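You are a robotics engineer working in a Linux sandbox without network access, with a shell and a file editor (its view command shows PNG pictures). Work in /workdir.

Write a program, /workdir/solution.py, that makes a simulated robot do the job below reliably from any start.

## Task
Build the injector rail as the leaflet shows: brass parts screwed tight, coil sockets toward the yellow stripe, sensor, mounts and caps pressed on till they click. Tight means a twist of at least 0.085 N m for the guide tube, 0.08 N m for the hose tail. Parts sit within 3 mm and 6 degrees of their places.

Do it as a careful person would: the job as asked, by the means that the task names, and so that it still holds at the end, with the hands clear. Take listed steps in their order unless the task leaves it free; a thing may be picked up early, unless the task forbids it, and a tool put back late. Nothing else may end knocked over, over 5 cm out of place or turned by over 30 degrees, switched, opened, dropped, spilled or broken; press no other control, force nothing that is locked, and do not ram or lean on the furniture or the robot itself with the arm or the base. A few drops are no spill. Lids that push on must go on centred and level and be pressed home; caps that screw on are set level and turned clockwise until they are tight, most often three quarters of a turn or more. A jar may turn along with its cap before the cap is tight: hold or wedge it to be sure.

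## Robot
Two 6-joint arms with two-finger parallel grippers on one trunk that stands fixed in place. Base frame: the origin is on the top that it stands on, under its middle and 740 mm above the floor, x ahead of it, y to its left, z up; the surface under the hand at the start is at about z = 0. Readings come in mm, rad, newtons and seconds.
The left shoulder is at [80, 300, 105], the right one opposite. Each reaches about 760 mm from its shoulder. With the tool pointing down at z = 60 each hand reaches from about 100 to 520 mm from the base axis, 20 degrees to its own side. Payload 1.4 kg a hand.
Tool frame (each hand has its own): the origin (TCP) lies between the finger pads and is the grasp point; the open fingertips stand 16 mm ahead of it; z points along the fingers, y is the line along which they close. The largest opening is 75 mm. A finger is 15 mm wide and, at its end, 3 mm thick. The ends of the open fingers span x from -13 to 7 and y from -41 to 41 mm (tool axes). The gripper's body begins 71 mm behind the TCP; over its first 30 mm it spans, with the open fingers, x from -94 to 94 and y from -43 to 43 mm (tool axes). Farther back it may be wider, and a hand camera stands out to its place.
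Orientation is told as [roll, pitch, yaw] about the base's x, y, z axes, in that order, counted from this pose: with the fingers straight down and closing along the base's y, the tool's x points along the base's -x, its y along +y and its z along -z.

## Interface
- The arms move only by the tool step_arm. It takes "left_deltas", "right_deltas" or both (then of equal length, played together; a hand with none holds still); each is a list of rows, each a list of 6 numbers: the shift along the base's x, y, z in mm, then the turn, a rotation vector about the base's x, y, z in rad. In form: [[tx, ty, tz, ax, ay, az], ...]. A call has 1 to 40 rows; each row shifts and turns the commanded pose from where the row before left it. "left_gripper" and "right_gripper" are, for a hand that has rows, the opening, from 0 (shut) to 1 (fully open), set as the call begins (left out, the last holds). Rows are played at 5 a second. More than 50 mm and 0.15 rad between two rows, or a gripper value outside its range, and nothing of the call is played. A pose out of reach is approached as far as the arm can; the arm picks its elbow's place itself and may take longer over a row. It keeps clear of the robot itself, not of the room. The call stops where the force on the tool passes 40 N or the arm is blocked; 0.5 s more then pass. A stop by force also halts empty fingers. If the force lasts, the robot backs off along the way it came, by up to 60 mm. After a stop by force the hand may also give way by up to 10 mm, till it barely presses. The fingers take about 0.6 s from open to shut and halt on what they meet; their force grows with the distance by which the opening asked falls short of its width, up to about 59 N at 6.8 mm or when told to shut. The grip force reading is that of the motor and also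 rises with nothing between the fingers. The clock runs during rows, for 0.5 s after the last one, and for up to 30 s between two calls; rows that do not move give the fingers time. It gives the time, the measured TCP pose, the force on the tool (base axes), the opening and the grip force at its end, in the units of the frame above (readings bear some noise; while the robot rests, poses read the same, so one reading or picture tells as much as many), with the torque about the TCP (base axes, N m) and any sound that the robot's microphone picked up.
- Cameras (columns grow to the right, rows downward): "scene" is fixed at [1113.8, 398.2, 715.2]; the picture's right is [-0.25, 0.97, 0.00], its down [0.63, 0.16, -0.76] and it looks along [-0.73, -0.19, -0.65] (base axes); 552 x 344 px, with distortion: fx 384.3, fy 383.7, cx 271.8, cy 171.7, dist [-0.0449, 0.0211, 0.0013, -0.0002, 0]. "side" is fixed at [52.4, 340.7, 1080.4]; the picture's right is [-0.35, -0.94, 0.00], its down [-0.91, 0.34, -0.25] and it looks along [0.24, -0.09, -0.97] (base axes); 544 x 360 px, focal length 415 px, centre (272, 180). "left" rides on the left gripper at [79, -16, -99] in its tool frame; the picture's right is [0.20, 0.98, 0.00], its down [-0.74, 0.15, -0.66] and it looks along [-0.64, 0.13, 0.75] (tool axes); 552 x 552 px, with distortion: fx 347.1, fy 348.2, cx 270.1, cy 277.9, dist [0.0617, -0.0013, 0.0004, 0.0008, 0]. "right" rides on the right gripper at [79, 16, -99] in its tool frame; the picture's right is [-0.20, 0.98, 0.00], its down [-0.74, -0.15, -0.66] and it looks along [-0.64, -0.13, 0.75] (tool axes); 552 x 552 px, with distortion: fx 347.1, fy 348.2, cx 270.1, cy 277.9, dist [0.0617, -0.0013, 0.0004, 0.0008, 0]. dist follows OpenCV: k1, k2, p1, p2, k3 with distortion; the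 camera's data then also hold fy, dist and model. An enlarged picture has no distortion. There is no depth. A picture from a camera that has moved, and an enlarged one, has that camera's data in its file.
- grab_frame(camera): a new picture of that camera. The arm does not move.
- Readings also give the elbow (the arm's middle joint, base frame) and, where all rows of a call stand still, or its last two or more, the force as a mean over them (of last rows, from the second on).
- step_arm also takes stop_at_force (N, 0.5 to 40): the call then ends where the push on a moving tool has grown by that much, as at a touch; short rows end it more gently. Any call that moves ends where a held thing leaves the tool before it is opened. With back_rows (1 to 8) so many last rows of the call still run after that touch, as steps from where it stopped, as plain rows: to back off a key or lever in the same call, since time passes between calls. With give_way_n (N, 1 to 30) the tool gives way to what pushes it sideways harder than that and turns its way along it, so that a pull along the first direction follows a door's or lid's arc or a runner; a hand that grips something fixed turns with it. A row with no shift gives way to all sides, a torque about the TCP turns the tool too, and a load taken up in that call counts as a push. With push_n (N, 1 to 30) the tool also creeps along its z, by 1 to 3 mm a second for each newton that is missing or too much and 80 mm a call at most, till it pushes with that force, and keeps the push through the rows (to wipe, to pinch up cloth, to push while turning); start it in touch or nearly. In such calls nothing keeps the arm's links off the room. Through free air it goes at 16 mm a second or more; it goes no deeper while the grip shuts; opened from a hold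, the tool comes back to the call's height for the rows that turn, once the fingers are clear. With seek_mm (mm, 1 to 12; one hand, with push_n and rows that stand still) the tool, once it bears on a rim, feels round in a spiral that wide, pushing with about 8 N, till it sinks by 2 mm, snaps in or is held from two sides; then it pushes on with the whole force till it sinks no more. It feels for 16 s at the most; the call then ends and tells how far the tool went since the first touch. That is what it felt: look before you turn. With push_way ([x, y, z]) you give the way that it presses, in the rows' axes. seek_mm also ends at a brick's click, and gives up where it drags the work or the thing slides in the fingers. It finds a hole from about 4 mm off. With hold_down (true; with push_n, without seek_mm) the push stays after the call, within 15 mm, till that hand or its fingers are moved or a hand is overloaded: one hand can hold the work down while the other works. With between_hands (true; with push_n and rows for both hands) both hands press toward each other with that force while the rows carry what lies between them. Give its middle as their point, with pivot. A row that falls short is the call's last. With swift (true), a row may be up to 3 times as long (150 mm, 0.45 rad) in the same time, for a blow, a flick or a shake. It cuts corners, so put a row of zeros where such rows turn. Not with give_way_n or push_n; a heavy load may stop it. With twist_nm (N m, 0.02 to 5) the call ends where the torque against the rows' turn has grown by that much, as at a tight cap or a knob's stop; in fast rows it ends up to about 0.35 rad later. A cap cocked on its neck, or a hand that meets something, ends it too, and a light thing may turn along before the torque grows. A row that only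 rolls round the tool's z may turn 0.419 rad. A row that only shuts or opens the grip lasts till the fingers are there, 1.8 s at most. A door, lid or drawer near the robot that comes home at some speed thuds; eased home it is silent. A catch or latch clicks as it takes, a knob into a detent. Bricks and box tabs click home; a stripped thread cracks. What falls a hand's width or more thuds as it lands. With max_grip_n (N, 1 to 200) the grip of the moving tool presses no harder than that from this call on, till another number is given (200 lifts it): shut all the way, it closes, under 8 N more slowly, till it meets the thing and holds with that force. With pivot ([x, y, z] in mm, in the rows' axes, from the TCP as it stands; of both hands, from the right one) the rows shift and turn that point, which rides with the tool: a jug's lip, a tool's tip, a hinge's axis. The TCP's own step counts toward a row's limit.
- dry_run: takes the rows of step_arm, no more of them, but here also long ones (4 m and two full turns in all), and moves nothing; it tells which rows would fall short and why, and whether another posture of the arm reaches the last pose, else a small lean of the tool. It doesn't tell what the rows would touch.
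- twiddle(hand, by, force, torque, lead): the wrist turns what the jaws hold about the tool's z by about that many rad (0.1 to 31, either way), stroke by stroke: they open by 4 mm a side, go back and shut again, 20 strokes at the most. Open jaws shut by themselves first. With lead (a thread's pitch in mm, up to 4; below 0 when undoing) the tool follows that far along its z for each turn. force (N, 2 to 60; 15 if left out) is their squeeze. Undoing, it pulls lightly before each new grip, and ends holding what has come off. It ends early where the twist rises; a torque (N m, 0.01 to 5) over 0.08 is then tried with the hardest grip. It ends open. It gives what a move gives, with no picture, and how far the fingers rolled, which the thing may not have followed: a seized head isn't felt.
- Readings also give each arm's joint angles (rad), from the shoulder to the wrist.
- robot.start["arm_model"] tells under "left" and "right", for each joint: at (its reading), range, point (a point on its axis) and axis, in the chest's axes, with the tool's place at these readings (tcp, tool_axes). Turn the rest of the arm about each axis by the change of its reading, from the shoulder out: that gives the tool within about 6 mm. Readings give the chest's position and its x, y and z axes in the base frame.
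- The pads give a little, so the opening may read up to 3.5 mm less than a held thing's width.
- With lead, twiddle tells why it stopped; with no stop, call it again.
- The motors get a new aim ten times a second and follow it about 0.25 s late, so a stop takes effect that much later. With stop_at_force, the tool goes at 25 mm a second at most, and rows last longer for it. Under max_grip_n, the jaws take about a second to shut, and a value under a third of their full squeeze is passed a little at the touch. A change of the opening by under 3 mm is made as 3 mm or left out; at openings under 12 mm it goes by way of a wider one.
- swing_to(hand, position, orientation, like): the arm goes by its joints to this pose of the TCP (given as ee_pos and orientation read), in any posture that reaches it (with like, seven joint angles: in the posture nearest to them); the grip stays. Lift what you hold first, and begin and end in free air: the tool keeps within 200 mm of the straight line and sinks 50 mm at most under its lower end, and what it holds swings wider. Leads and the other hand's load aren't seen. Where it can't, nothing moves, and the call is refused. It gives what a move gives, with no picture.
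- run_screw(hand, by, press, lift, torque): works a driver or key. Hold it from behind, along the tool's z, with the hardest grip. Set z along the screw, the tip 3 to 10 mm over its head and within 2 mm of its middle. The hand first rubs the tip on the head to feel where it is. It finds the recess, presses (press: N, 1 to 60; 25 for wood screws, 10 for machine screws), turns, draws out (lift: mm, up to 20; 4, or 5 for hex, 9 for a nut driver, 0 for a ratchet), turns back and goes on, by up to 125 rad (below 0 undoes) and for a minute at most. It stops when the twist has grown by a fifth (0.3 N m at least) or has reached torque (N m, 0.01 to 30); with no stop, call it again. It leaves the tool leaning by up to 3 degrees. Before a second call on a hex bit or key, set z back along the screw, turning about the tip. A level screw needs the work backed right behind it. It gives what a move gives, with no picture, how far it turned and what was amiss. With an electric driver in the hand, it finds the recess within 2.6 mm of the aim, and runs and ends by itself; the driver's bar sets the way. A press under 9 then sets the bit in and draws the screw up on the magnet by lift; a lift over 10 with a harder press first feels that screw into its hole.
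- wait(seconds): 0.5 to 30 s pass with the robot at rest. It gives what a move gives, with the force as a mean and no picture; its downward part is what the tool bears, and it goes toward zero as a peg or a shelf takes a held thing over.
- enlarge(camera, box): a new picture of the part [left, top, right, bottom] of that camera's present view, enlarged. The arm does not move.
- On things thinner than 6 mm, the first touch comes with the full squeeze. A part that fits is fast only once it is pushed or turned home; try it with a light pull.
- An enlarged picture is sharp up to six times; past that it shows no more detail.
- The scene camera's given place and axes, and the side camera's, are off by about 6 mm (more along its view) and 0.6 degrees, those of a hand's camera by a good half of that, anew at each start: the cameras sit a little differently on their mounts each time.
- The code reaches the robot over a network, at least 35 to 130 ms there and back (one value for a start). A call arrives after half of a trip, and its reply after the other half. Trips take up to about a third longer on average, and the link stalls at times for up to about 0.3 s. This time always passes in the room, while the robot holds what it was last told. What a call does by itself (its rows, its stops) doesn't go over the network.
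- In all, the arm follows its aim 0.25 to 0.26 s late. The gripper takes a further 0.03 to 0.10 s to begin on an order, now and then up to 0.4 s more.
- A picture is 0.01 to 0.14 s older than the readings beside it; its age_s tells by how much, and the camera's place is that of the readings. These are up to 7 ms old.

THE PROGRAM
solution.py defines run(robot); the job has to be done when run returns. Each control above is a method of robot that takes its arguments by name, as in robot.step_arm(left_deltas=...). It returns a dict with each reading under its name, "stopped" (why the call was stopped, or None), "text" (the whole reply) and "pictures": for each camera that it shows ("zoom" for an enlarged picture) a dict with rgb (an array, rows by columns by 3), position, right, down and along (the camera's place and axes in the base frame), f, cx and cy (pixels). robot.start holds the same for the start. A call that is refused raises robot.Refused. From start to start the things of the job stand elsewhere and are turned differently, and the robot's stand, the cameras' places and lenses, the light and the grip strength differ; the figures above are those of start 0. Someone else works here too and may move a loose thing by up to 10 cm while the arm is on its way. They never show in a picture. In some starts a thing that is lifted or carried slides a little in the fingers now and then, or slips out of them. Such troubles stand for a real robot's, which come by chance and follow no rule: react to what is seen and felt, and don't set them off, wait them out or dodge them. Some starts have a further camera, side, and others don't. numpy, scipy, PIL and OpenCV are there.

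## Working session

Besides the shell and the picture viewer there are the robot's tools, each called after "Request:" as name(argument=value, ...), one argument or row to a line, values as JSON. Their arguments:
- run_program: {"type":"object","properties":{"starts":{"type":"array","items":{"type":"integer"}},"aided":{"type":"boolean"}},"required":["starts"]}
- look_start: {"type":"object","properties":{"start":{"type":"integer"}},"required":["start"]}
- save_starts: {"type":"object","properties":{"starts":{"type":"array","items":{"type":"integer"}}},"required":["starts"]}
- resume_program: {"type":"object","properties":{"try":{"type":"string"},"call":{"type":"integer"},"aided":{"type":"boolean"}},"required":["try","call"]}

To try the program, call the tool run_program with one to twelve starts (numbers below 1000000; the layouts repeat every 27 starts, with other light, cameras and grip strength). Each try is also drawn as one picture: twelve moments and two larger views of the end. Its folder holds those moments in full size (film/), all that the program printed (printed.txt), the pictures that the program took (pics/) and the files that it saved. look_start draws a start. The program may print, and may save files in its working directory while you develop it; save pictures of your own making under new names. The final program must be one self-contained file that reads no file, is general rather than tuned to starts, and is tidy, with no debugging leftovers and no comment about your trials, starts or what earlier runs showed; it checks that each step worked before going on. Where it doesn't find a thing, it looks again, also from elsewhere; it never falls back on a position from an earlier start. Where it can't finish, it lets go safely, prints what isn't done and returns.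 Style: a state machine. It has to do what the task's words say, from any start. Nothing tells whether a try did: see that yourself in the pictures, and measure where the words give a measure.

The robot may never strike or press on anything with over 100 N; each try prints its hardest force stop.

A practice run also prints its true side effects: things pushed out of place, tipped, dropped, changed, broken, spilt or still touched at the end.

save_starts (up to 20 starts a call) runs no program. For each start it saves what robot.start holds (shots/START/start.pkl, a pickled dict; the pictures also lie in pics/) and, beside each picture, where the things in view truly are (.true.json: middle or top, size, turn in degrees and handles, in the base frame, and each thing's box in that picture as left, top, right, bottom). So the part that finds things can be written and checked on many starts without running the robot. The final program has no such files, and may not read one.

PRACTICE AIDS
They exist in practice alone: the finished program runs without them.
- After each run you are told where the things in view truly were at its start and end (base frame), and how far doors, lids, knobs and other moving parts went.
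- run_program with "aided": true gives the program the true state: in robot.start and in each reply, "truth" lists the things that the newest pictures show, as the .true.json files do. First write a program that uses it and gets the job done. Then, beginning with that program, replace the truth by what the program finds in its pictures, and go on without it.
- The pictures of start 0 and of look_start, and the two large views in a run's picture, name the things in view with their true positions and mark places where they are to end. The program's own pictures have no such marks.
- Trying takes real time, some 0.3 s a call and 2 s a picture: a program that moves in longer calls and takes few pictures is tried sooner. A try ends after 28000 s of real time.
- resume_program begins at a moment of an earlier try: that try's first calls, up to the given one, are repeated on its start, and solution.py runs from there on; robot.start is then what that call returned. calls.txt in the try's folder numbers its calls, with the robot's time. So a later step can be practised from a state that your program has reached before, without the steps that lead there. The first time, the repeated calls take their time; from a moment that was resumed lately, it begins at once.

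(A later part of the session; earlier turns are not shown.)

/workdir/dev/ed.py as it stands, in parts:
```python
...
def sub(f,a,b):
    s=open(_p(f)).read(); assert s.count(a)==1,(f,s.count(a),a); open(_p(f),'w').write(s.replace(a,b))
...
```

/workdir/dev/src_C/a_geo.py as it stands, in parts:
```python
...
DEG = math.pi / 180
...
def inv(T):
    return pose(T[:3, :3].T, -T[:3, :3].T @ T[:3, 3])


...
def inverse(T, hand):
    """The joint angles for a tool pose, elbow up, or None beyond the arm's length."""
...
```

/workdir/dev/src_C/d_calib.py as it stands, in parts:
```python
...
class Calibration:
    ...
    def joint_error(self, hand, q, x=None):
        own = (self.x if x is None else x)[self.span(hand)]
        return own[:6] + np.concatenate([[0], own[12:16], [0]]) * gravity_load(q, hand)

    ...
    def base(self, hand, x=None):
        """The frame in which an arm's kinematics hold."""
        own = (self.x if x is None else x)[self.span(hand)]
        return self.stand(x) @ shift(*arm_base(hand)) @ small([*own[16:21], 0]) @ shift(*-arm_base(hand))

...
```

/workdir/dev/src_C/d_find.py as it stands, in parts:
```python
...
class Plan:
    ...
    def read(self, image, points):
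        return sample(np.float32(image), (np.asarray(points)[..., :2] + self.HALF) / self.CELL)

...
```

```bash
cd /workdir && cat src/j_job.py
```

```text
# ------------------------------------------------------------------- the job

MOST_EFFORT = 60
THREAD = 8 * math.pi
TIGHT_TWIST = 0.1
PROOF_TURN = 30 * DEG
LEANS = np.array([0, 10, 20, 28, 36]) * DEG


def widest_sweep(yaws):
    """The first yaw and the span of the longest unbroken run in some yaws that go clockwise in steps of 5 degrees."""
    runs = itertools.groupby(enumerate(yaws), lambda pair: round(pair[1] / 5 / DEG + pair[0]) % 72)
    run = max((list(run) for _, run in runs), key=len)
    return run[0][1], (len(run) - 1) * 5 * DEG


class Job:
    """The state machine. Each state is a method that returns the next state."""

    def __init__(self, robot):
        self.robot, self.calibration = robot, Calibration(robot.start)
        self.arms = [Arm(robot, hand, self.calibration) for hand in HANDS]
        self.bench = Bench(self.calibration, self.arms)
        self.eyes = Eyes(self.bench)
        self.slot = self.part = self.planner = self.move = self.held = self.aimed = self.taken_at = self.hover = None
        self.offset, self.slant, self.reviews = np.eye(4), pose(DOWN), 0

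    def run(self):
        state = self.start
        while state:
            try:
                state = state()
            except Exception as trouble:
                print("Trouble:", trouble)
                state = {self.put_back: self.back_off, self.back_off: self.get_bearings, self.finish: None}.get(
                    state, self.put_back)

    # Helpers

    def use(self, arm):
        for other in self.arms:
            if other is not arm and not other.parked:
                self.eyes.travel(other, park_posture(other.hand))
                other.parked = True
        self.arm = arm or self.arm
        return arm

    def spend(self, effort):
        """Counts the work on the present slot, so that it can't go on for ever."""
        self.slot.effort += effort
        if self.slot.effort > MOST_EFFORT:
            raise Trouble("too many attempts at the " + self.slot.kind.name)

    def wake(self, arm):
        """Gets an arm ready that has not worked yet, and takes in what it sees."""
        arm.awake, bench, first = True, self.bench, not self.calibration.x.any()
        views = self.eyes.survey(self.use(arm))
        if first and not find_rail(views, self.calibration):
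            arm.follow([arm.q, park_posture(arm.hand)])
            arm.parked = True
            return
        if first:
            bench.find_leaflet(views)
        else:
            for view in sorted(views, key=lambda view: -rail_marks_shown(view, self.calibration)):
                sight_rail(view, self.calibration)
        views += self.eyes.calibrate(arm)
        if first or bench.leaflet is None:
            bench.find_leaflet(views)
        if first or arm.calibrated:
            bench.update([bench.prepare(view) for view in views])

    def inspect(self, point):
        """Looks at a place from near by, with the arm that suits best. Gives whether that could be done."""
        for arm in sorted(self.arms, key=lambda arm: norm(arm.shoulder - point) - 200 * (arm is self.arm)):
            if arm.calibrated and self.eyes.go_to_see(self.use(arm), point, self.slot.viewpoints):
                self.bench.update([self.eyes.look(arm)[0]])
                return True
        return False

    def has_lead(self):
        return any(part.kind is self.slot.kind and part.score > 0.42 and part.setbacks < 2 for part in self.bench.parts)

    def carry(self, T):
        self.eyes.travel(self.arm, self.arm.solve(T, 0), load=load_balls(self.part.kind, self.held))
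        self.must_hold()

    def must_hold(self):
        if abs(self.arm.width + 1 - grip_width(self.part.kind, self.move.grasp.held)) > 4:
            raise Trouble("the %s is not held as it should be" % self.part.kind.name)

    def measure_hold(self, view=None):
        """Looks at how the part sits in the fingers. Gives how far that is from the plan, in mm and degrees."""
        held = self.eyes.held_part(self.arm, self.part.kind, self.held, view)
        self.held = self.held if held is None else held
        return norm((self.held - self.move.held)[:3, 3]), angle(self.held[:3, 2], self.move.held[:3, 2]) / DEG

    def tool_for(self, height=0.0):
        """The tool's pose that brings the held part to some height over its target."""
        spin = 0 if self.part.kind is COIL else heading(inv(self.held) @ self.move.held)
        return inv(self.offset) @ shift(z=height) @ self.move.target @ inv(self.held @ pose(rz(spin)))

    def foot(self):
        return (self.offset @ self.arm.pose @ self.held)[:3, 3]

    def sink(self):
        """Lowers the held part with a light push for as long as it goes down. Gives the height of its foot."""
        height = self.foot()[2]
        for count in range(7):
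            self.arm.push(3, rows=7)
            self.must_hold()
            before, height = height, self.foot()[2]
            if height < self.slot.rest or count and before - height < 0.6:
                break
        return height

    def over(self, yaw, z):
        """The pose of a tool that stands over the slot at some height, and then leans about its fingers."""
        return pose(rz(yaw), (*self.slot.pose[:2, 3], z)) @ self.slant

    def postures_over(self, arm, z, width):
        """The yaws at which a tool can stand over the slot, as {yaw: posture}, clockwise in order."""
        space = Space(arm, self.bench.blocks(arm, [self.slot]), width)
        postures = {yaw: arm.solve(self.over(yaw, z), 0.1) for yaw in np.arange(0, 360, 5) * DEG}
        free = [(yaw, q) for yaw, q in postures.items() if q is not None and space.room(q) > 0.5
                and arm.solve(self.over(yaw, z + 30), 0.02) is not None]
        return dict(sorted(free, key=lambda pair: -pair[1][5]))

    def free_yaws(self, z, width, merit=bool):
        """Chooses the arm for the part in the slot, and the least lean whose yaws merit a 1. Gives the postures."""
        options, reach = [], shift(z=-PAD if width else -16)
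        arms = sorted((arm for arm in self.arms if arm.calibrated), key=lambda arm: arm is not self.arm)
        for lean, arm in itertools.product(LEANS, arms):
            self.slant = reach @ pose(ry(-lean) @ DOWN) @ reach
            postures = self.postures_over(arm, z, width)
            if postures:
                options.append((-merit(list(postures)), arm, self.slant, postures))
                if options[-1][0] <= -1:
                    break
        if not options:
            raise Trouble("no room over the " + self.slot.kind.name)
        _, arm, self.slant, postures = cheapest(options)
        self.use(arm)
        return postures

    def come_down(self, yaw, z, width):
        arm, T = self.arm, self.over(yaw, z)
        self.eyes.travel(arm, arm.solve(shift(z=30) @ T, 0), width)
        arm.settle(shift(z=30) @ T, 2.0, tries=2)
        arm.slide(T, 8)
        arm.settle(T, 1.0, tries=3)

    def arc(self, first, last, z):
        yaws = np.linspace(first, last, math.ceil(abs(last - first) / 0.135) + 2)[1:]
        return [self.arm.aim_at(self.over(yaw, z)) for yaw in yaws]

    def stroke(self, first, sweep, z, width, pushing=False, **options):
        """Grips the part in the slot, turns it clockwise, lets go and turns back. Gives the turn and any stop."""
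        arm = self.arm
        arm.settle(self.over(first, z), 1.0, tries=3)
        arm.grip(0)
        if arm.width < 2 * self.slot.kind.radius - 5:
            raise Trouble("the fingers missed the " + self.slot.kind.name)
        aims = self.arc(first, first - sweep, z)
        stopped = arm.push(2, aims, **options) if pushing else arm.play(aims, **options)
        turned = sweep / 2 + wrap(first - sweep / 2 - heading(arm.pose[:3, :3] @ DOWN))
        arm.grip(width)
        arm.play(self.arc(first - turned, first, z))
        return turned, stopped

    # States

    def start(self):
        for arm in self.arms:
            arm.follow([arm.q, np.array([arm.q[0], -0.1, 1.45, 1.45, 0, 0])], 0)
        self.arms[1].follow([self.arms[1].q, park_posture("right")])
        self.arms[1].parked = True
        return self.get_bearings

    def get_bearings(self):
        if any(arm.calibrated for arm in self.arms):
            return self.choose_slot
        asleep = [arm for arm in self.arms if not arm.awake]
        if not asleep:
            print("The rail was not found.")
            return self.finish
        self.wake(asleep[0])
        return self.get_bearings

    def choose_slot(self):
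        for self.slot in self.bench.slots:
            slot = self.slot
            if not slot.done and slot.effort <= MOST_EFFORT and (slot.needs is None or slot.needs.done):
                return self.check if slot.filled else self.find
        return self.review if self.reviews < 1 else self.finish

    def find(self):
        parts = [part for part in self.bench.parts if part.kind is self.slot.kind and part.setbacks < 4]
        if not parts:
            return self.search
        self.spend(0.3)
        part = max(parts, key=lambda part: 3 * min(part.score, 0.5) - part.setbacks - norm(part.centre) / 2000)
        part.setbacks += 1
        if not self.inspect(part.centre):
            part.setbacks += 2
            return self.find
        part = next((other for other in self.bench.parts if other.kind is part.kind and overlap(other, part)), part)
        self.part = self.eyes.loose_part(self.arm, part)
        if self.part is None:
            self.bench.dismissed.append(part)
            return self.find
        return self.find if part.kind is COIL and self.part.clarity < CLEAR and part.setbacks < 2 else self.plan

    def search(self):
        self.spend(5)
        bench, kind = self.bench, self.slot.kind
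        bench.parts = [part for part in bench.parts if part.kind.paint != kind.paint]
        bench.fallen.add(kind)
        self.slot.searches += 1
        if self.slot.searches % 2 == 0:
            return self.comb
        if self.slot.searches > 1:
            bench.dismissed = bench.dismissed[1::2]
        for arm in sorted(self.arms, key=lambda arm: arm is not self.arm):
            if not arm.awake:
                self.wake(arm)
            elif arm.calibrated:
                bench.update([bench.prepare(view) for view in self.eyes.survey(self.use(arm))])
            if self.has_lead():
                return self.find
        for x, y in RINGS if kind.radius < 11 else ():
            bench.enter(Part(kind, next(iter(kind.stances)), shift(x, y, 4), 0.42))
        return self.find

    def comb(self):
        spots = self.slot.unseen or self.bench.lookouts()
        while spots and not self.has_lead():
            spots.sort(key=lambda spot: -norm(spot - self.arm.pose[:3, 3]))
            self.inspect(spots.pop())
        self.slot.unseen = spots
        return self.find

    def plan(self):
        self.spend(0.5)
        ready = [arm for arm in self.arms if arm.calibrated]
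        groups = [ready] + [self.arms] * any(not arm.awake for arm in self.arms)
        for daring, group in itertools.product((False, True), groups):
            self.planner = Planner(self.bench, group, self.part, self.slot, daring)
            self.move = self.planner.next_move()
            if self.move:
                return self.approach
        self.part.setbacks += 1
        raise Trouble("no way to take the " + self.part.kind.name)

    def approach(self):
        arm, grasp, part = self.move.arm, self.move.grasp, self.part
        if not arm.awake:
            self.wake(arm)
            part.setbacks = 0
            return self.find
        self.aimed, out = part.place @ grasp.tool, shift(*PICK_HOVER * part.place[:3, :3] @ grasp.way)
        for T, there in ((self.aimed, self.aimed), (self.aimed, out @ self.aimed), (self.move.goal, self.move.goal)):
            if guard_room(arm.solve(there, 0), arm.hand) < 60 and not arm.is_allowed(arm.solve(there, 0)):
                self.bench.barred_poses.append(T)
                return self.plan
        self.eyes.travel(self.use(arm), arm.solve(out @ self.aimed, 0), self.move.opening)
        self.part = self.eyes.loose_part(arm, part)
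        if self.part is None:
            self.bench.failed_poses.append(self.aimed)
            return self.find if self.inspect(part.centre) else self.search
        place = self.part.place if directed(part.kind, part.stance) else pose(part.place[:3, :3], self.part.place[:3, 3])
        if (self.part.stance != part.stance or abs(heading(inv(part.place) @ place)) > 20 * DEG
                or not self.planner.still_suits(self.move, place)):
            return self.plan
        self.aimed = self.taken_at = place @ grasp.tool
        self.hover = out @ self.taken_at
        return self.pick

    def pick(self):
        arm, T = self.arm, self.taken_at
        near = T @ small(0.75 * gap(T, self.hover))
        arm.slide(near)
        arm.settle(near, 2.0, tries=2)
        arm.slide(T, 8)
        if arm.settle(T, 1.0, tries=3) > 3 and arm.settle(T, 1.5, tries=4) > 6:
            raise Trouble("the hand didn't get to the " + self.part.kind.name)
        self.held, self.offset = centred(self.part.kind, inv(arm.pose) @ self.part.pose), np.eye(4)
        arm.grip(0)
        self.bench.forget(self.part)
        self.must_hold()
        arm.slide(self.hover, 10)
        self.must_hold()
        self.measure_hold()
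        return self.aim

    def aim(self):
        move = self.planner.amend(self.move, self.held)
        if move is None:
            raise Trouble("the %s sits badly in the fingers" % self.part.kind.name)
        self.move, self.aimed = move, move.goal
        return self.align if move.into else self.set_down

    def set_down(self):
        arm, move, self.offset = self.arm, self.move, np.eye(4)
        self.carry(self.tool_for(PICK_HOVER))
        mm, degrees = self.measure_hold()
        if mm > 2.5 or degrees > 3:
            self.spend(1)
            return self.aim
        arm.slide(self.tool_for(6), 10)
        arm.slide(self.tool_for(), 3)
        arm.settle(self.tool_for(), 1.0, tries=2)
        arm.grip(release_width(self.part.kind, move))
        self.bench.enter(move.result)
        self.part, self.held, self.aimed = move.result, None, None
        arm.rise(PICK_HOVER)
        return self.plan if move.grasp.way is UP else self.find

    def align(self):
        arm, slot, kind = self.arm, self.slot, self.slot.kind
        entry = slot.entry - slot.pose[2, 3]
        self.carry(self.tool_for(entry + 2 * SEAT_HOVER + 4))
        arm.slide(self.tool_for(entry + SEAT_HOVER), 6)
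        for _ in range(4):
            self.must_hold()
            view, rail = self.eyes.look(arm, [(kind.model, arm.pose @ self.held)])
            self.offset = self.offset if rail is None else inv(rail.pose) @ inv(view.camera)
            mm, degrees = self.measure_hold(None if kind is COIL else view)
            if mm > 5 or degrees > 6:
                self.spend(1)
                arm.rise(15)
                return self.aim
            miss = norm(self.foot()[:2] - slot.pose[:2, 3])
            arm.slide(self.tool_for(entry + SEAT_HOVER - 3), 4)
            arm.settle(self.tool_for(entry + SEAT_HOVER - 3), 0.5, self.held[:3, 3], 5)
            if miss < 2.5:
                break
        self.must_hold()
        return self.insert

    def insert(self):
        arm, slot = self.arm, self.slot
        arm.snapped = False
        if self.sink() > slot.rest + 1.3:
            arm.push(6, rows=3, seek_mm=4)
            if self.sink() > slot.rest + 1.3 + slot.misses + 2 * (slot.fastening == "screw") and not arm.snapped:
                arm.rise(slot.entry + SEAT_HOVER - self.foot()[2])
                slot.misses += 1
                self.spend(4)
                return self.align
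        slot.filled, slot.fast, slot.seen = True, arm.snapped, shift(z=slot.rest - slot.pose[2, 3]) @ slot.pose
        return self.let_go

    def let_go(self):
        arm = self.arm
        arm.slide(arm.pose, 5)
        arm.grip(grip_width(self.slot.kind, self.held) + LET_GO)
        self.held = self.aimed = None
        arm.rise(45)
        return self.check

    def check(self):
        slot = self.slot
        self.spend(1)
        seen = self.eyes.seated_part(self.arm, slot) if norm(self.arm.pose[:3, 3] - slot.pose[:3, 3]) < 120 else None
        for _ in range(2):
            if seen is None and self.inspect(slot.pose[:3, 3] + 10 * UP):
                seen = self.eyes.seated_part(self.arm, slot)
        if seen is None:
            slot.filled = False
            self.bench.fallen.add(slot.kind)
            raise Trouble("the %s is not in its place" % slot.kind.name)
        slot.seen, d = seen, gap(slot.pose, seen)
        if slot.fastening == "screw" and not (slot.fast and d[2] < 2):
            return self.screw
        if slot.fastening == "press" and not (slot.fast and d[2] < 3):
            return self.press
        if slot.kind is COIL and abs(d[5]) > 2.5 * DEG:
            return self.turn_coil
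        slot.done = True
        return self.choose_slot

    def screw(self):
        slot, kind = self.slot, self.slot.kind
        self.spend(5)
        width, z = 2 * kind.radius + 11, slot.pose[2, 3] + kind.grips[-1] + PAD + 3
        first, sweep = widest_sweep(list(self.free_yaws(z, width, lambda yaws: widest_sweep(yaws)[1] / 1.2)))
        left = THREAD + 0.3
        self.come_down(first, z, width)
        for count in range(math.ceil(THREAD / max(sweep, 1.0)) + 6):
            turned, stopped = self.stroke(first, min(sweep, left), z, width, count == 0, twist_nm=TIGHT_TWIST)
            left -= turned
            if stopped or left < 0.2:
                before = self.eyes.seated_part(self.arm, slot)
                self.stroke(first, PROOF_TURN, z, width)
                after = self.eyes.seated_part(self.arm, slot)
                slot.fast = (before is not None and after is not None
                             and abs(wrap(6 * (heading(after) - heading(before)))) < 6 * 12 * DEG)
                if slot.fast:
                    break
                left = max(left - PROOF_TURN, 1.6)
        self.arm.rise(40)
        return self.check

    def press(self):
        arm, slot = self.arm, self.slot
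        self.spend(5)
        z = slot.seen[2, 3] + slot.kind.length + 16 + 4
        postures = self.free_yaws(z, 0)
        self.come_down(min(postures, key=lambda yaw: abs(postures[yaw][5]) + abs(postures[yaw][5] - arm.q[5])), z, 0)
        arm.snapped = False
        for force in (5, 11, 17, 23, 29):
            if arm.push(force, rows=4) or arm.snapped:
                break
        slot.fast = arm.snapped or force == 29
        arm.rise(35)
        return self.check

    def turn_coil(self):
        slot = self.slot
        self.spend(3)
        width, z = 2 * COIL.radius + LET_GO, slot.seen[2, 3] + COIL.grips[-1] + PAD
        error = wrap(heading(slot.seen) - heading(slot.pose))
        postures = self.free_yaws(z, width, lambda yaws: np.abs(np.cos(np.array(yaws) - error)).max() + 0.1)
        yaw = min(postures, key=lambda yaw: abs(math.sin(yaw - error)) + 0.01 * abs(postures[yaw][5]))
        self.come_down(yaw, z, width)
        self.arm.grip(0)
        error += wrap(yaw - heading(self.arm.pose[:3, :3] @ DOWN))
        self.arm.play(self.arc(yaw, yaw - error, z))
        self.arm.grip(width)
        self.arm.rise(45)
        return self.check

    def put_back(self):
        arm = self.arm
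        if self.slot is not None:
            self.slot.effort += 2
        if self.aimed is not None:
            self.bench.failed_poses.append(self.aimed)
        if self.held is not None:
            self.bench.fallen.add(self.part.kind)
            if arm.width > 4:
                if norm((arm.pose - self.taken_at)[:3, 3]) > PICK_HOVER + 15:
                    arm.rise(20)
                    self.eyes.travel(arm, arm.solve(self.hover, 0), load=load_balls(self.part.kind, self.held))
                arm.slide(self.taken_at, 6)
        return self.back_off

    def back_off(self):
        arm = self.arm
        if self.held is not None:
            self.bench.enter(self.part)
        self.held = self.aimed = None
        if arm.reading[arm.hand + "_gripper_force"] > 5 and arm.width > 4:
            arm.grip(min(arm.width + 12, FULL_WIDTH))
        if self.hover is not None and norm((arm.pose - self.taken_at)[:3, 3]) < PICK_HOVER - 10:
            arm.slide(self.hover, 10)
        elif arm.pose[2, 3] < 130:
            arm.rise(35)
        return self.get_bearings

    def review(self):
        self.reviews += 1
        for slot in self.bench.slots:
            if slot.done and slot.kind is COIL:
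                slot.done, slot.effort = False, MOST_EFFORT / 2
        return self.choose_slot

    def finish(self):
        for slot in self.bench.slots:
            if not slot.done:
                print("Not done: the %s at %+d mm along the rail" % (slot.kind.name, slot.pose[1, 3]))
        self.use(None)


def run(robot):
    Job(robot).run()
```

```bash
cd /workdir && ls dev runs shots && cat dev/hooks.py dev/L.py dev/D.py dev/ed.py dev/lg.sh dev/rej.py
```

```text
dev:
D.py
L.py
audit.py
benches.pkl
cal007.pkl
cal3.py
coilset.py
det1.py
det2.py
dims.py
dims2.py
dims3.py
dims4.py
dr.py
drop.py
dry1.py
dry2.py
dry3.py
dry4.py
dryrows.pkl
ed.py
err2.pkl
err2.py
err3.py
errdata.pkl
errfit.py
errmodel.py
exp_cal.py
exp_cal2.py
exp_env.py
exp_fric.py
exp_survey.py
hooks.py
ins.py
inv.py
kin0.py
layouts.pkl
leaf.py
leaf2.py
lg.sh
maps
maps1.py
missed.py
mkbench.py
mock.py
plan1.py
plan2.py
plan3.py
plan4.py
plot_fric.py
railfit.py
railfit2.pkl
rej.py
rp.py
sh.py
short.py
sol_A.py
sol_B.py
sol_C.py
src_A
src_C
src_ctx5
src_ctx7
src_ctx8a
st3.py
st4.py
stats.py
stats2.py
top.py
vis0.py
x1.py
x2.py
x3.py
x4.py
x5.py
x6.py

runs:
003_start2
004_start0
005_start0
005_start1
005_start5
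005_start6
006_start0
006_start2
006_start4
007_start0
007_start1
007_start10
007_start11
007_start2
007_start3
007_start4
007_start5
007_start6
007_start7
007_start8
007_start9
008_start6
009_start0
009_start6
010_start6
011_start0
011_start11
011_start8
012_start10
012_start11
012_start9
013_start0
013_start10
013_start11
014_start0
014_start10
014_start11
015_start10
015_start11
015_start7
015_start9
016_start10
016_start11
016_start7
016_start9
017_start12
017_start13
017_start14
017_start15
017_start16
017_start17
017_start18
017_start19
017_start20
017_start21
017_start22
017_start23
018_start4
019_start0
019_start1
019_start10
019_start11
019_start12
019_start13
019_start14
019_start5
019_start6
019_start7
019_start8
019_start9
020_start7
021_start15
021_start16
021_start17
021_start18
021_start19
021_start20
021_start21
021_start22
021_start23
021_start24
021_start25
021_start26
022_start0
022_start1
022_start15
022_start16
022_start18
022_start19
022_start22
022_start23
022_start24
022_start26
022_start6
022_start8
023_start29
023_start32
023_start33
023_start34
023_start35
023_start36
023_start37
023_start38
023_start39
023_start46
023_start47
023_start48
025_start30
025_start38
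025_start40
025_start41
025_start42
025_start43
025_start44
025_start45
025_start49
025_start65
026_start38
026_start41
026_start42
026_start45
026_start49
026_start65
027_start3
028_start4
029_start81
029_start82
029_start83
029_start84
029_start85
029_start86
029_start87
029_start88
029_start89
029_start90
029_start91
029_start92

shots:
0
1
10
11
12
13
14
15
16
17
18
19
2
20
21
22
23
24
25
26
27
28
3
38
4
5
6
7
8
9


# ---- development hooks
import time as _time, traceback as _tb, pickle as _pk, os as _os
np.set_printoptions(precision=1,suppress=True,linewidth=200)
_LOG=open('log.txt','w');_T=[0.0];_J=[];_N=[0]
def _log(*a): print('%6.1f'%_T[0],*a,file=_LOG,flush=True)
_print=print
def print(*a,**k):
    if 'file' in k: return _print(*a,**k)
    if isinstance(a[-1],Exception) and not isinstance(a[-1],Trouble): _log('PRINT BUG',_tb.format_exc()[-900:])
    _log('PRINT',*a,'w%.1f'%_J[0].arm.width if _J else '')
def _shot(view,fit,text,size=276):
    im=np.clip(view.rgb,0,255).astype('u1');k=1
    P=[]
    if fit is not None and hasattr(fit,'outline'):
        U=view.pixels(apply(fit.pose,fit.outline.points));lo,hi=U.min(0),U.max(0);c=(lo+hi)/2;h=max(60,(hi-lo).max()*.75);h=min(h,276);c=np.clip(c,h,552-h)
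        k=size/2/h;im=cv2.warpAffine(im,np.float32([[k,0,-(c[0]-h)*k],[0,k,-(c[1]-h)*k]]),(size,size),flags=cv2.INTER_LINEAR)
        for u,e,st in zip((U-c+h)*k,fit.miss,fit.strength): cv2.circle(im,tuple(np.int32(u+.5)),1,(0,255,0) if abs(e)<max(1,view.f/500) and st>.3 else (255,0,0) if st>.3 else (255,0,255),-1)
    else: im=cv2.resize(im,(size,size),interpolation=cv2.INTER_AREA)
    t='%d %s'%(_T[0],text);cv2.putText(im,t,(3,13),0,.42,(0,0,0),3);cv2.putText(im,t,(3,13),0,.42,(255,255,0),1)
    _os.makedirs('shots',exist_ok=True);cv2.imwrite('shot_%03d_%d_%s.jpg'%(_N[0],_T[0],text.split()[0]),im[...,::-1]);_N[0]+=1
_FITS=[];_fi=Fit.__init__
def _fit(self,view,model,*a,**k):
    _fi(self,view,model,*a,**k);self.view=view;self.model=model;_FITS.append(self);del _FITS[:-40]
Fit.__init__=_fit
def _wrap(cls,name,after):
    f=getattr(cls,name)
    def g(self,*a,**k):
        _FITS.clear();r=f(self,*a,**k);after(self,r,*a,**k);return r
    setattr(cls,name,g)
def _best(): return max(_FITS,key=lambda f:f.support)
def _ang(T): return 'p%s ax%s'%(T[:3,3],T[:3,2]*57.3)
def _lp(self,r,arm,part,*a):
    f=min(_FITS,key=lambda f:abs(f.support-r.score)) if r else _best();_dump('loose',self.bench,[f.view],(KINDS.index(part.kind),part.stance,part.place))
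    _shot(f.view,f,'loose %.2f'%f.support);_log('  loose',part.kind.name,part.stance,part.centre,'sup %.2f'%f.support,r and (r.stance+' d%s z%.1f dyaw %.0f'%((r.centre-part.centre),r.place[2,3],wrap(heading(r.place)-heading(part.place))/DEG)))
_wrap(Eyes,'loose_part',_lp)
def _hp(self,r,arm,kind,held,view=None,*a,**k):
    f=_best();_shot(f.view,f,'held %.2f'%f.support);_log('  held',['%.2f'%x.support for x in _FITS],'w%.1f'%arm.width,'was',_ang(held),'now',None if r is None else _ang(r))
_wrap(Eyes,'held_part',_hp)
def _sp(self,r,arm,slot,*a,**k):
    f=max([f for f in _FITS if f.model is slot.kind.model],key=lambda f:f.support);_shot(f.view,f,'seated %.2f'%f.support)
    D=None if r is None else inv(slot.pose)@r
    _dump('seated',self.bench,list({id(x.view):x.view for x in _FITS}.values()),(self.bench.slots.index(slot),r))
    _log('  seated',slot.kind.name,'NONE' if r is None else _ang(D)+' yaw %.1f'%(heading(D)/DEG),'sup %.2f len %d'%(f.support,f.length),*_truth(arm.robot.job))
_wrap(Eyes,'seated_part',_sp)
def _lk(self,r,*a,**k):
    f=_FITS[-1] if _FITS else None
    _log('  look','no rail' if f is None else '%s sup %.2f len %d sur %.1f'%('ok' if r[1] else 'REJ',f.support,f.length,f.surprise))
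_wrap(Eyes,'look',_lk)
_vi=View.__init__
def _view(self,picture,hand,q,width,table):
    _vi(self,picture,hand,q,width,table);self.raw=(picture,hand,q,width,table)
View.__init__=_view
def _dump(tag,bench,views,extra=None):
    V=[({**v.raw[0],'rgb':cv2.imencode('.jpg',v.raw[0]['rgb'],[1,96,cv2.IMWRITE_JPEG_SAMPLING_FACTOR,cv2.IMWRITE_JPEG_SAMPLING_FACTOR_444])[1]},*v.raw[1:]) for v in views]
    _pk.dump(dict(views=V,x=bench.calibration.x,P=bench.calibration.P,stated=bench.calibration.stated,leaflet=bench.leaflet,slots=[(s.filled,s.seen) for s in bench.slots],parts=[(KINDS.index(p.kind),p.stance,p.place,p.score,p.seen_from) for p in bench.parts],extra=extra,truth=bench.arms[0].robot.last.get('truth')),open('d_%04d_%s.pkl'%(_T[0],tag),'wb'))
def _up(self,r,views):
    _dump('update%d'%len(views),self,views)
    if len(views)>1: _log('  parts',*['%s/%s(%d,%d)%d'%(p.kind.name[:3],p.stance[0],*p.centre[:2],p.score*100) for p in self.parts])
    else: _shot(views[0],None,'inspect')
_wrap(Bench,'update',_up)
def _nm(self,r):
    _log('  plan',self.kind.name,self.part.stance,self.part.centre,'score %.2f'%self.part.score,r and '%s%s cost %.1f tilt %.0f%s open %d -> %s'%(r.arm.hand,' daring'*self.daring,r.cost,r.tilt/DEG,' ODD'*(r.grasp.way is not UP),r.opening,'slot' if r.into else (r.result.stance,r.result.centre)))
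_wrap(Planner,'next_move',_nm)
def _am(self,r,move,held): _log('  amend',r and 'cost %.1f tilt %.0f -> %s'%(r.cost,r.tilt/DEG,'slot' if r.into else (r.result.stance,r.result.centre)))
_wrap(Planner,'amend',_am)
def _st(self,r,*a,**k): _log('  settle %.1f'%r)
_wrap(Arm,'settle',_st)
def _stk(self,r,*a,**k): _log('  stroke %.2f of %.2f'%(r[0],a[1]),r[1],self.arm.pose[:3,3]-self.over(a[0],a[2])[:3,3])
_wrap(Job,'stroke',_stk)
_sl=Arm.slide
def _slide(self,T,*a,**k):
    _sl(self,T,*a,**k);d=self.pose[:3,3]-T[:3,3]
    if norm(d)>4: _log('  slide off',d)
Arm.slide=_slide
class _Robot:
    def __init__(self,robot): self._r=robot;self.last={};self.start=robot.start;self.Refused=robot.Refused;self.n=0;self.job=None
    def __getattr__(self,name):
        f=getattr(self._r,name)
        def g(**k):
            r=f(**k);self.n+=1;self.last=r if 'truth' in r else getattr(self,'last',{});_T[0]=r.get('t',_T[0]);j=self.job
            special={a:b for a,b in k.items() if a in('push_n','seek_mm','stop_at_force','twist_nm','by','torque','force','give_way_n')}
            if name!='dry_run' and (special or r.get('stopped') or 'heard' in r['text'] or 'out of reach' in r['text']):
                h=j.arm.hand;extra=[l for l in r['text'].split('\n') if not l.startswith(('t:','left_','right_','chest','left joints allow','right joints allow','truth'))]
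                _log('  #%d'%self.n,name,special,'F',np.array(r[h+'_contact_force']),'M',np.array(r[h+'_torque'])*100,'w',r[h+'_gripper_width'],'tcp',np.array(r[h+'_ee_pos']),'|',' '.join(extra)[:200])
            return r
        return g
def _truth(job,near=None,r=14):
    L=job.arm.robot.last.get('truth') or [];out=[]
    near=job.slot.pose[:3,3] if near is None else near
    for t in L:
        c=apply(job.calibration.stand(),t['centre'])
        if norm((c-near)[:2])<r: out.append('%s z%s yaw%s tilt%s'%(t['name'],t.get('foot_top_z'),t.get('yaw'),t.get('tilt')))
    return out
_run=run
def run(robot):
    robot=_Robot(robot);job=robot.job=Job(robot);_setup(job);_J.append(job)
    for name,f in list(vars(Job).items()):
        if name in _STATES:
            def g(self,f=f,name=name):
                _log(name.upper(),'#%d'%robot.n,self.slot and '%s %d'%(self.slot.kind.name,self.slot.pose[1,3]) if name in('find','check') else '')
                r=f(self)
                if name in('align','insert') and self.held is not None: _log('  foot',self.foot()-self.slot.pose[:3,3],'ax',(self.offset@self.arm.pose@self.held)[:2,2]*57.3)
                return r
            setattr(Job,name,g)
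    try: job.run()
    except Exception: _log(_tb.format_exc());_print('CRASH',_tb.format_exc()[-300:])
    _print('t %d'%_T[0],''.join('.#'[s.done] for s in job.bench.slots),'effort %d'%sum(s.effort for s in job.bench.slots),'cpu %d'%_time.process_time())
_STATES={'start','approach','find','plan','pick','set_down','align','insert','screw','let_go','check','put_back','back_off','comb','press','search','review','finish','turn_coil'}
def _setup(job): pass
import glob,pickle,time,sys,json
for _f in sorted(glob.glob('/workdir/src/[a-x]_*.py')): exec(compile(open(_f).read(),_f,'exec'))
np.set_printoptions(precision=2,suppress=True,linewidth=170)
def start_of(s): return pickle.load(open(f'/workdir/shots/{s}/start.pkl','rb'))
def load_survey(s,run=None):
    L=pickle.load(open(glob.glob(f'/workdir/runs/{run or "*"}_start{s}/log.pkl')[0],'rb'))
    if len(L[0])==3: L=[('left',l[0],None,l[2]) for l in L]
    cal=Calibration(start_of(s));tc={h:table_colour([l[3] for l in L if l[0]==h]) for h in set(l[0] for l in L)};V=[]
    for h,r,_,p in L:
        v=View(p,h,inverse(read_pose(r,h),h),r[h+'_gripper_width'],tc[h]);v.hide_hand(cal.mount(h),6);v.r=r;V.append(v)
    return V,cal
def drawfit(v,fit,k=1,im=None):
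    if im is None: im=cv2.resize(np.clip(v.rgb*(.6+.4*v.valid[...,None]),0,255),None,fx=k,fy=k,interpolation=cv2.INTER_CUBIC).clip(0,255).astype('u1')
    if fit is not None and hasattr(fit,'outline'):
        for u,e,st in zip(v.pixels(apply(fit.pose,fit.outline.points)),fit.miss,fit.strength):
            cv2.circle(im,tuple(np.int32((u+.5)*k)),1 if k>1 else 0,(0,255,0) if abs(e)<1 and st>.3 else (255,0,0) if st>.3 else (255,0,255),-1)
    return im
def sheet(ims,n,path='/tmp/a.png'):
    h=max(i.shape[0] for i in ims);w=max(i.shape[1] for i in ims)
    ims=[cv2.copyMakeBorder(i,0,h-i.shape[0],0,w-i.shape[1],0) for i in ims]
    while len(ims)%n: ims.append(ims[0]*0)
    cv2.imwrite(path,np.vstack([np.hstack(ims[i:i+n]) for i in range(0,len(ims),n)])[...,::-1])
def label(im,t):
    im=np.ascontiguousarray(im);cv2.putText(im,t,(3,13),0,.42,(0,0,0),3);cv2.putText(im,t,(3,13),0,.42,(255,255,0),1);return im
exec(open('/workdir/dev/L.py').read())
class R: pass
def load_dump(f):
    d=pickle.load(open(f,'rb'));r=R();r.start=start_of(0);cal=Calibration(r.start);cal.stated=d['stated'];cal.x,cal.P=d['x'],d['P']
    arms=[Arm(r,h,cal) for h in HANDS];B=Bench(cal,arms);B.leaflet=d['leaflet']
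    for s,(f_,seen) in zip(B.slots,d['slots']): s.filled,s.seen=f_,seen
    B.parts=[Part(KINDS[p[0]],*p[1:]) for p in d['parts']];V=[]
    for pic,hand,q,w,tab in d['views']:
        v=View({**pic,'rgb':cv2.imdecode(pic['rgb'],1)},hand,q,w,tab);v.hide_hand(cal.mount(hand),4);V.append(B.prepare(v))
    return B,V,d
def crop(v,p,half=45,size=180):
    pl=apply(inv(v.camera),p);c=v.pixels(pl);h=half*v.f/pl[2];k=size/2/h
    im=cv2.warpAffine(np.clip(v.rgb,0,255).astype('u1'),np.float32([[k,0,-(c[0]-h)*k],[0,k,-(c[1]-h)*k]]),(size,size),flags=cv2.INTER_CUBIC)
    return im,lambda P:(v.pixels(apply(inv(v.camera),P))-c+h)*k
def drawpart(v,im,to,part,col=(0,255,0)):
    o=Outline(v,part.kind.model,inv(v.camera)@part.pose)
    for u in to(apply(part.pose,o.points)): cv2.circle(im,tuple(np.int32(u+.5)),0,col,-1)
def _p(f): return f if '/' in f else '/workdir/src/'+f
def sub(f,a,b):
    s=open(_p(f)).read(); assert s.count(a)==1,(f,s.count(a),a); open(_p(f),'w').write(s.replace(a,b))
def span(f,a,b,new):
    s=open(_p(f)).read();i=s.index(a);j=len(s) if b is None else s.index(b,i);open(_p(f),'w').write(s[:i]+new+s[j:])
#!/bin/bash
# lg.sh RUN S T0 T1 [filter-out regex]
awk -v a=$3 -v b=$4 '$1+0>=a && $1+0<=b' runs/$1_start$2/log.txt | grep -Ev "${5:-settle|look ok|slide off}" | tr -s ' ' | cut -c1-${W:-190}
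exec(open('/workdir/dev/D.py').read())
def draw(v,T,t):
    im=np.clip(v.rgb,0,255).astype('u1').copy()
    for u in v.pixels(apply(T,Outline(v,RAIL,T).points)): cv2.circle(im,tuple(np.int32(u+.5)),1,(255,0,0),-1)
    return label(im[:380],t)
ims=[]
for f in sys.argv[1:]:
    B,V,d=load_dump(f);v=V[0];cal=B.calibration
    T,J,S=cal.expect(v);oth=[(m,inv(v.camera)@P) for m,P in B.fitted()]
    A=adjoint(inv(T));S2=S+A@spread(4,2)@A.T
    fit=Fit(v,RAIL,T,S2,10*v.f/max(norm(T[:3,3]),120),oth,align_rail(v,T,40))
    tool=cal.tool(v.hand,v.q);true=inv(fit.pose)@inv(cal.mount(v.hand))
    print(f[-20:],v.hand,v.q,'doubt %.1f'%pixel_doubt(v,T,S,RAIL_MARKS),'sup %.2f'%fit.support,(true-tool)[:3,3],gap(tool,true)[3:]/DEG,'dq',(inverse(inv(cal.base(v.hand))@true,v.hand)-v.q-cal.joint_error(v.hand,v.q))/DEG)
    ims+=[draw(v,T,'expected'),draw(v,fit.pose,'%.2f'%fit.support)]
for h in HANDS: print(h,(cal.x/cal.sigma)[cal.span(h)],'\n  ',(np.sqrt(np.diag(cal.P))/cal.sigma)[cal.span(h)])
sheet(ims,2)
```

```bash
cd /workdir && cat dev/mkbench.py dev/plan1.py; df -h /workdir | tail -1; du -sh runs
```

```text
exec(open('/workdir/dev/D.py').read())
import os
F='/workdir/dev/benches.pkl';out=pickle.load(open(F,'rb')) if os.path.exists(F) else {}
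for f in sorted(sum([glob.glob('runs/%s_start*/d_00*_update1[0-9].pkl'%r) for r in sys.argv[1:]],[])):
    s=int(f.split('/')[1][9:]);B,V,d=load_dump(f);B.find_leaflet(V);B.parts=[];B.update([B.prepare(v) for v in V])
    out[s]=dict(x=d['x'],P=d['P'],leaflet=B.leaflet,parts=[(KINDS.index(p.kind),p.stance,p.place,p.score,p.seen_from) for p in B.parts])
    print(s,"".join(str(sum(p.kind is k and p.score>.42 for p in B.parts)) for k in KINDS),len(B.parts),end='; ',flush=True)
pickle.dump(out,open(F,'wb'))
exec(open('/workdir/dev/L.py').read())
class R: pass
def bench_of(s):
    r=R();r.start=start_of(0);cal=Calibration(r.start);arms=[Arm(r,h,cal) for h in HANDS];B=Bench(cal,arms)
    for a in arms:
        T=forward(np.array([.5*SIDE[a.hand],-.6,1.9,1.45,0,0]),a.hand);M=T[:3,:3]@DOWN
        a.reading={a.hand+'_ee_pos':T[:3,3],a.hand+'_orientation':[math.atan2(M[2,1],M[2,2]),-math.asin(M[2,0]),math.atan2(M[1,0],M[0,0])]}
    D=pickle.load(open('/workdir/dev/benches.pkl','rb'))
    if s in D:
        d=D[s];cal.x,cal.P,B.leaflet=d['x'],d['P'],d['leaflet'];B.parts=[Part(KINDS[p[0]],*p[1:]) for p in d['parts']];return B,arms
    cal.x,cal.P,B.leaflet,parts=pickle.load(open(f'/workdir/dev/maps/{s}.pkl','rb'));B.parts=[Part(KINDS[k],st,p,sc) for k,st,p,sc in parts]
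    return B,arms
if __name__=='__main__':
  for s in map(int,sys.argv[1:]):
    B,arms=bench_of(s);out=[];t00=time.time();n=[sum(p.kind is k for p in B.parts) for k in KINDS]
    need={k:sum(x.kind is k for x in B.slots) for k in KINDS}
    B.parts=[p for k in KINDS for p in sorted([p for p in B.parts if p.kind is k],key=lambda p:-p.score)[:need[k]]]
    for slot in B.slots:
        C=[p for p in B.parts if p.kind is slot.kind]
        if not C: out.append('none');slot.filled=True;continue
        part=C[0];t0=time.time();tx=''
        for _ in range(5):
            m=Planner(B,arms[:1],part,slot,False).next_move() or Planner(B,arms,part,slot,False).next_move() or Planner(B,arms[:1],part,slot,True).next_move() or Planner(B,arms,part,slot,True).next_move()
            B.forget(part)
            if not m: tx+='FAIL(r%d)'%min(norm((part.centre-a.shoulder)[:2]) for a in arms);break
            tx+=m.arm.hand[0]+('%d'%m.cost)+'*'*(m.grasp.way is not UP)
            if m.into: break
            part=m.result;B.parts.append(part);tx+=part.stance[0].upper()
        slot.filled=True;out.append(slot.kind.name[:2]+':'+tx+('[%ds]'%(time.time()-t0) if time.time()-t0>6 else ''))
    import re
    print(s,'%ds'%(time.time()-t00),*[o for o in out if 'FAIL' in o or '*' in o or 'none' in o or '[' in o or ':r' in o or max(map(int,re.findall(r'\d+',o)))>=30],flush=True)
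/dev/vda        252G  9.1G   73G  12% /
7.4G	runs
```

```bash
cd /workdir && python - <<'E'
exec(open('dev/ed.py').read())
sub('dev/rej.py',",'dq',(inverse(inv(cal.base(v.hand))@true,v.hand)-v.q-cal.joint_error(v.hand,v.q))/DEG)",")")
E
ls runs/029_start84/d_29* runs/029_start84/d_30*; python dev/rej.py runs/029_start84/d_2990* runs/029_start84/d_2999*; dev/lg.sh 029 84 2960 3060 'settle'
```

```text
runs/029_start84/d_2928_loose.pkl
runs/029_start84/d_2954_loose.pkl
runs/029_start84/d_2990_seated.pkl
runs/029_start84/d_2999_seated.pkl
runs/029_start84/d_3003_seated.pkl
runs/029_start84/d_3003_update1.pkl
runs/029_start84/d_3018_seated.pkl
runs/029_start84/d_3022_seated.pkl
runs/029_start84/d_3022_update1.pkl
runs/029_start84/d_3026_loose.pkl
runs/029_start84/d_3026_update1.pkl
runs/029_start84/d_3060_loose.pkl
runs/029_start84/d_3084_loose.pkl
84/d_2990_seated.pkl right [ 0.6   0.73  0.89  1.15 -0.34 -0.69] doubt 3.3 sup 0.41 [ 1.33 -0.41 -1.12] [ 0.45  0.31 -0.11]
84/d_2999_seated.pkl right [0.48 0.91 0.5  1.43 0.37 0.78] doubt 3.8 sup 0.60 [-2.08 -9.06 -3.27] [0.24 0.26 0.75]
left [ 0.77 -0.09  0.07  0.37  0.63 -0.39 -1.05 -0.05 -1.4   0.45 -0.65  0.11  0.82  0.77  0.79  0.8   0.65 -0.54 -1.   -0.4  -1.8 ] 
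   [0.31 0.19 0.25 0.07 0.04 0.13 0.34 0.16 0.17 0.17 0.62 0.72 0.23 0.68 0.39 0.6  0.93 0.71 0.33 0.36 0.37]
right [ 0.9  -0.28  0.04 -1.6   0.03  0.76 -0.42  1.74 -0.65  1.1   0.18  0.25  0.78  0.33  0.72  0.96 -0.67  0.41  0.68 -0.7  -0.62] 
   [0.31 0.21 0.25 0.07 0.03 0.13 0.33 0.15 0.19 0.19 0.63 0.72 0.25 0.72 0.41 0.58 0.92 0.71 0.36 0.31 0.42]
2962.2 slide off [-2.4 1.5 -5. ]
2962.2 held ['0.65', '0.66'] w41.6 was p[ 8.6 6. 26.5] ax[-28.7 -0. -49.6] now p[ 7.5 6.8 25.7] ax[-28.2 -0.1 -49.9]
2962.2 amend cost 1.3 tilt 29 -> slot
2962.2 ALIGN #1490 
2970.3 look REJ sup 0.38 len 119 sur 1.7
2970.3 held ['0.73', '0.73'] w41.6 was p[ 7.5 6.8 25.7] ax[-28.2 -0.1 -49.9] now p[ 7.7 6.9 25.5] ax[-28.2 -0.1 -49.9]
2976.0 slide off [-0.1 -1.2 5. ]
2976.0 foot [ 0. -1.3 44. ] ax [-0.4 0.3]
2976.0 INSERT #1500 
2978.0 #1501 step_arm {'push_n': 3} F [2.4 2.3 1.4] M [-1. 3. -2.] w 41.6 tcp [487.2 -41. 98.5] | 
2980.1 #1502 step_arm {'push_n': 3} F [3.2 2.8 5.1] M [3. 8. 1.] w 41.6 tcp [486.7 -41. 98. ] | 
2984.5 #1503 step_arm {'push_n': 6, 'seek_mm': 4} F [ 0.5 -0.4 1. ] M [-9. 8. -1.] w 41.6 tcp [489.2 -42.8 70.1] | the right tool went since the first touch: [2.6, -1.8, -27.8] stopped in ro
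2986.5 #1504 step_arm {'push_n': 3} F [2.6 2. 6. ] M [ 3. 18. 0.] w 41.6 tcp [489.2 -42.8 69.6] | 
2986.5 foot [-0.9 -3.5 -1.6] ax [-0.8 1.9]
2986.5 LET_GO #1504 
2990.1 CHECK #1507 coil -63
2990.1 look REJ sup 0.40 len 102 sur 1.2
2990.1 seated coil p[ 0.5 2. -1.2] ax[-0.6 -0.1 57.3] yaw -4.0 sup 0.55 len 91
2990.1 TURN_COIL #1509 
2996.2 PRINT Trouble: something is in the way under the hand w36.6
2996.2 PUT_BACK #1511 
2996.2 BACK_OFF #1511 
2997.6 slide off [ 3.5 3.6 -10.4]
2998.7 slide off [ 0.1 -0. -6.7]
2999.5 CHECK #1514 coil -63
2999.5 look REJ sup 0.30 len 71 sur 3.9
2999.5 seated coil NONE sup 0.07 len 120
3003.4 look ok sup 0.84 len 258 sur 1.5
3003.4 look ok sup 0.85 len 257 sur 1.3
3003.4 seated coil p[-1.1 0.3 -1.5] ax[-0.7 0.2 57.3] yaw -17.6 sup 0.74 len 102
3003.4 TURN_COIL #1520 
3017.8 slide off [2.4 1.3 4.4]
3018.7 CHECK #1531 coil -63
3018.7 look REJ sup 0.34 len 84 sur 3.8
3018.7 seated coil NONE sup 0.12 len 118
3022.4 look ok sup 0.77 len 252 sur 0.8
3022.4 look ok sup 0.75 len 253 sur 0.8
3022.4 seated coil p[-1. 1.1 -1.6] ax[-0.4 -0. 57.3] yaw 2.0 sup 0.72 len 96
3022.4 FIND #1537 coil -21
3026.7 look no rail
3026.7 loose coil upright [ 99.8 209.9 13.5] sup 0.88 upright d[ 1.7 -1.1 -3. ] z-3.0 dyaw 6
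3026.7 PLAN #1540 
3026.7 plan coil upright [101.5 208.8 10.4] score 0.88 right cost 17.0 tilt 10 open 48 -> ('upright', array([-100. , 340. , 13.5]))
3026.7 APPROACH #1540 
3060.0 loose coil upright [101.5 208.8 10.4] sup 0.93 upright d[-0.3 -1.9 0.6] z-2.5 dyaw -1
3060.0 PICK #1543 
```

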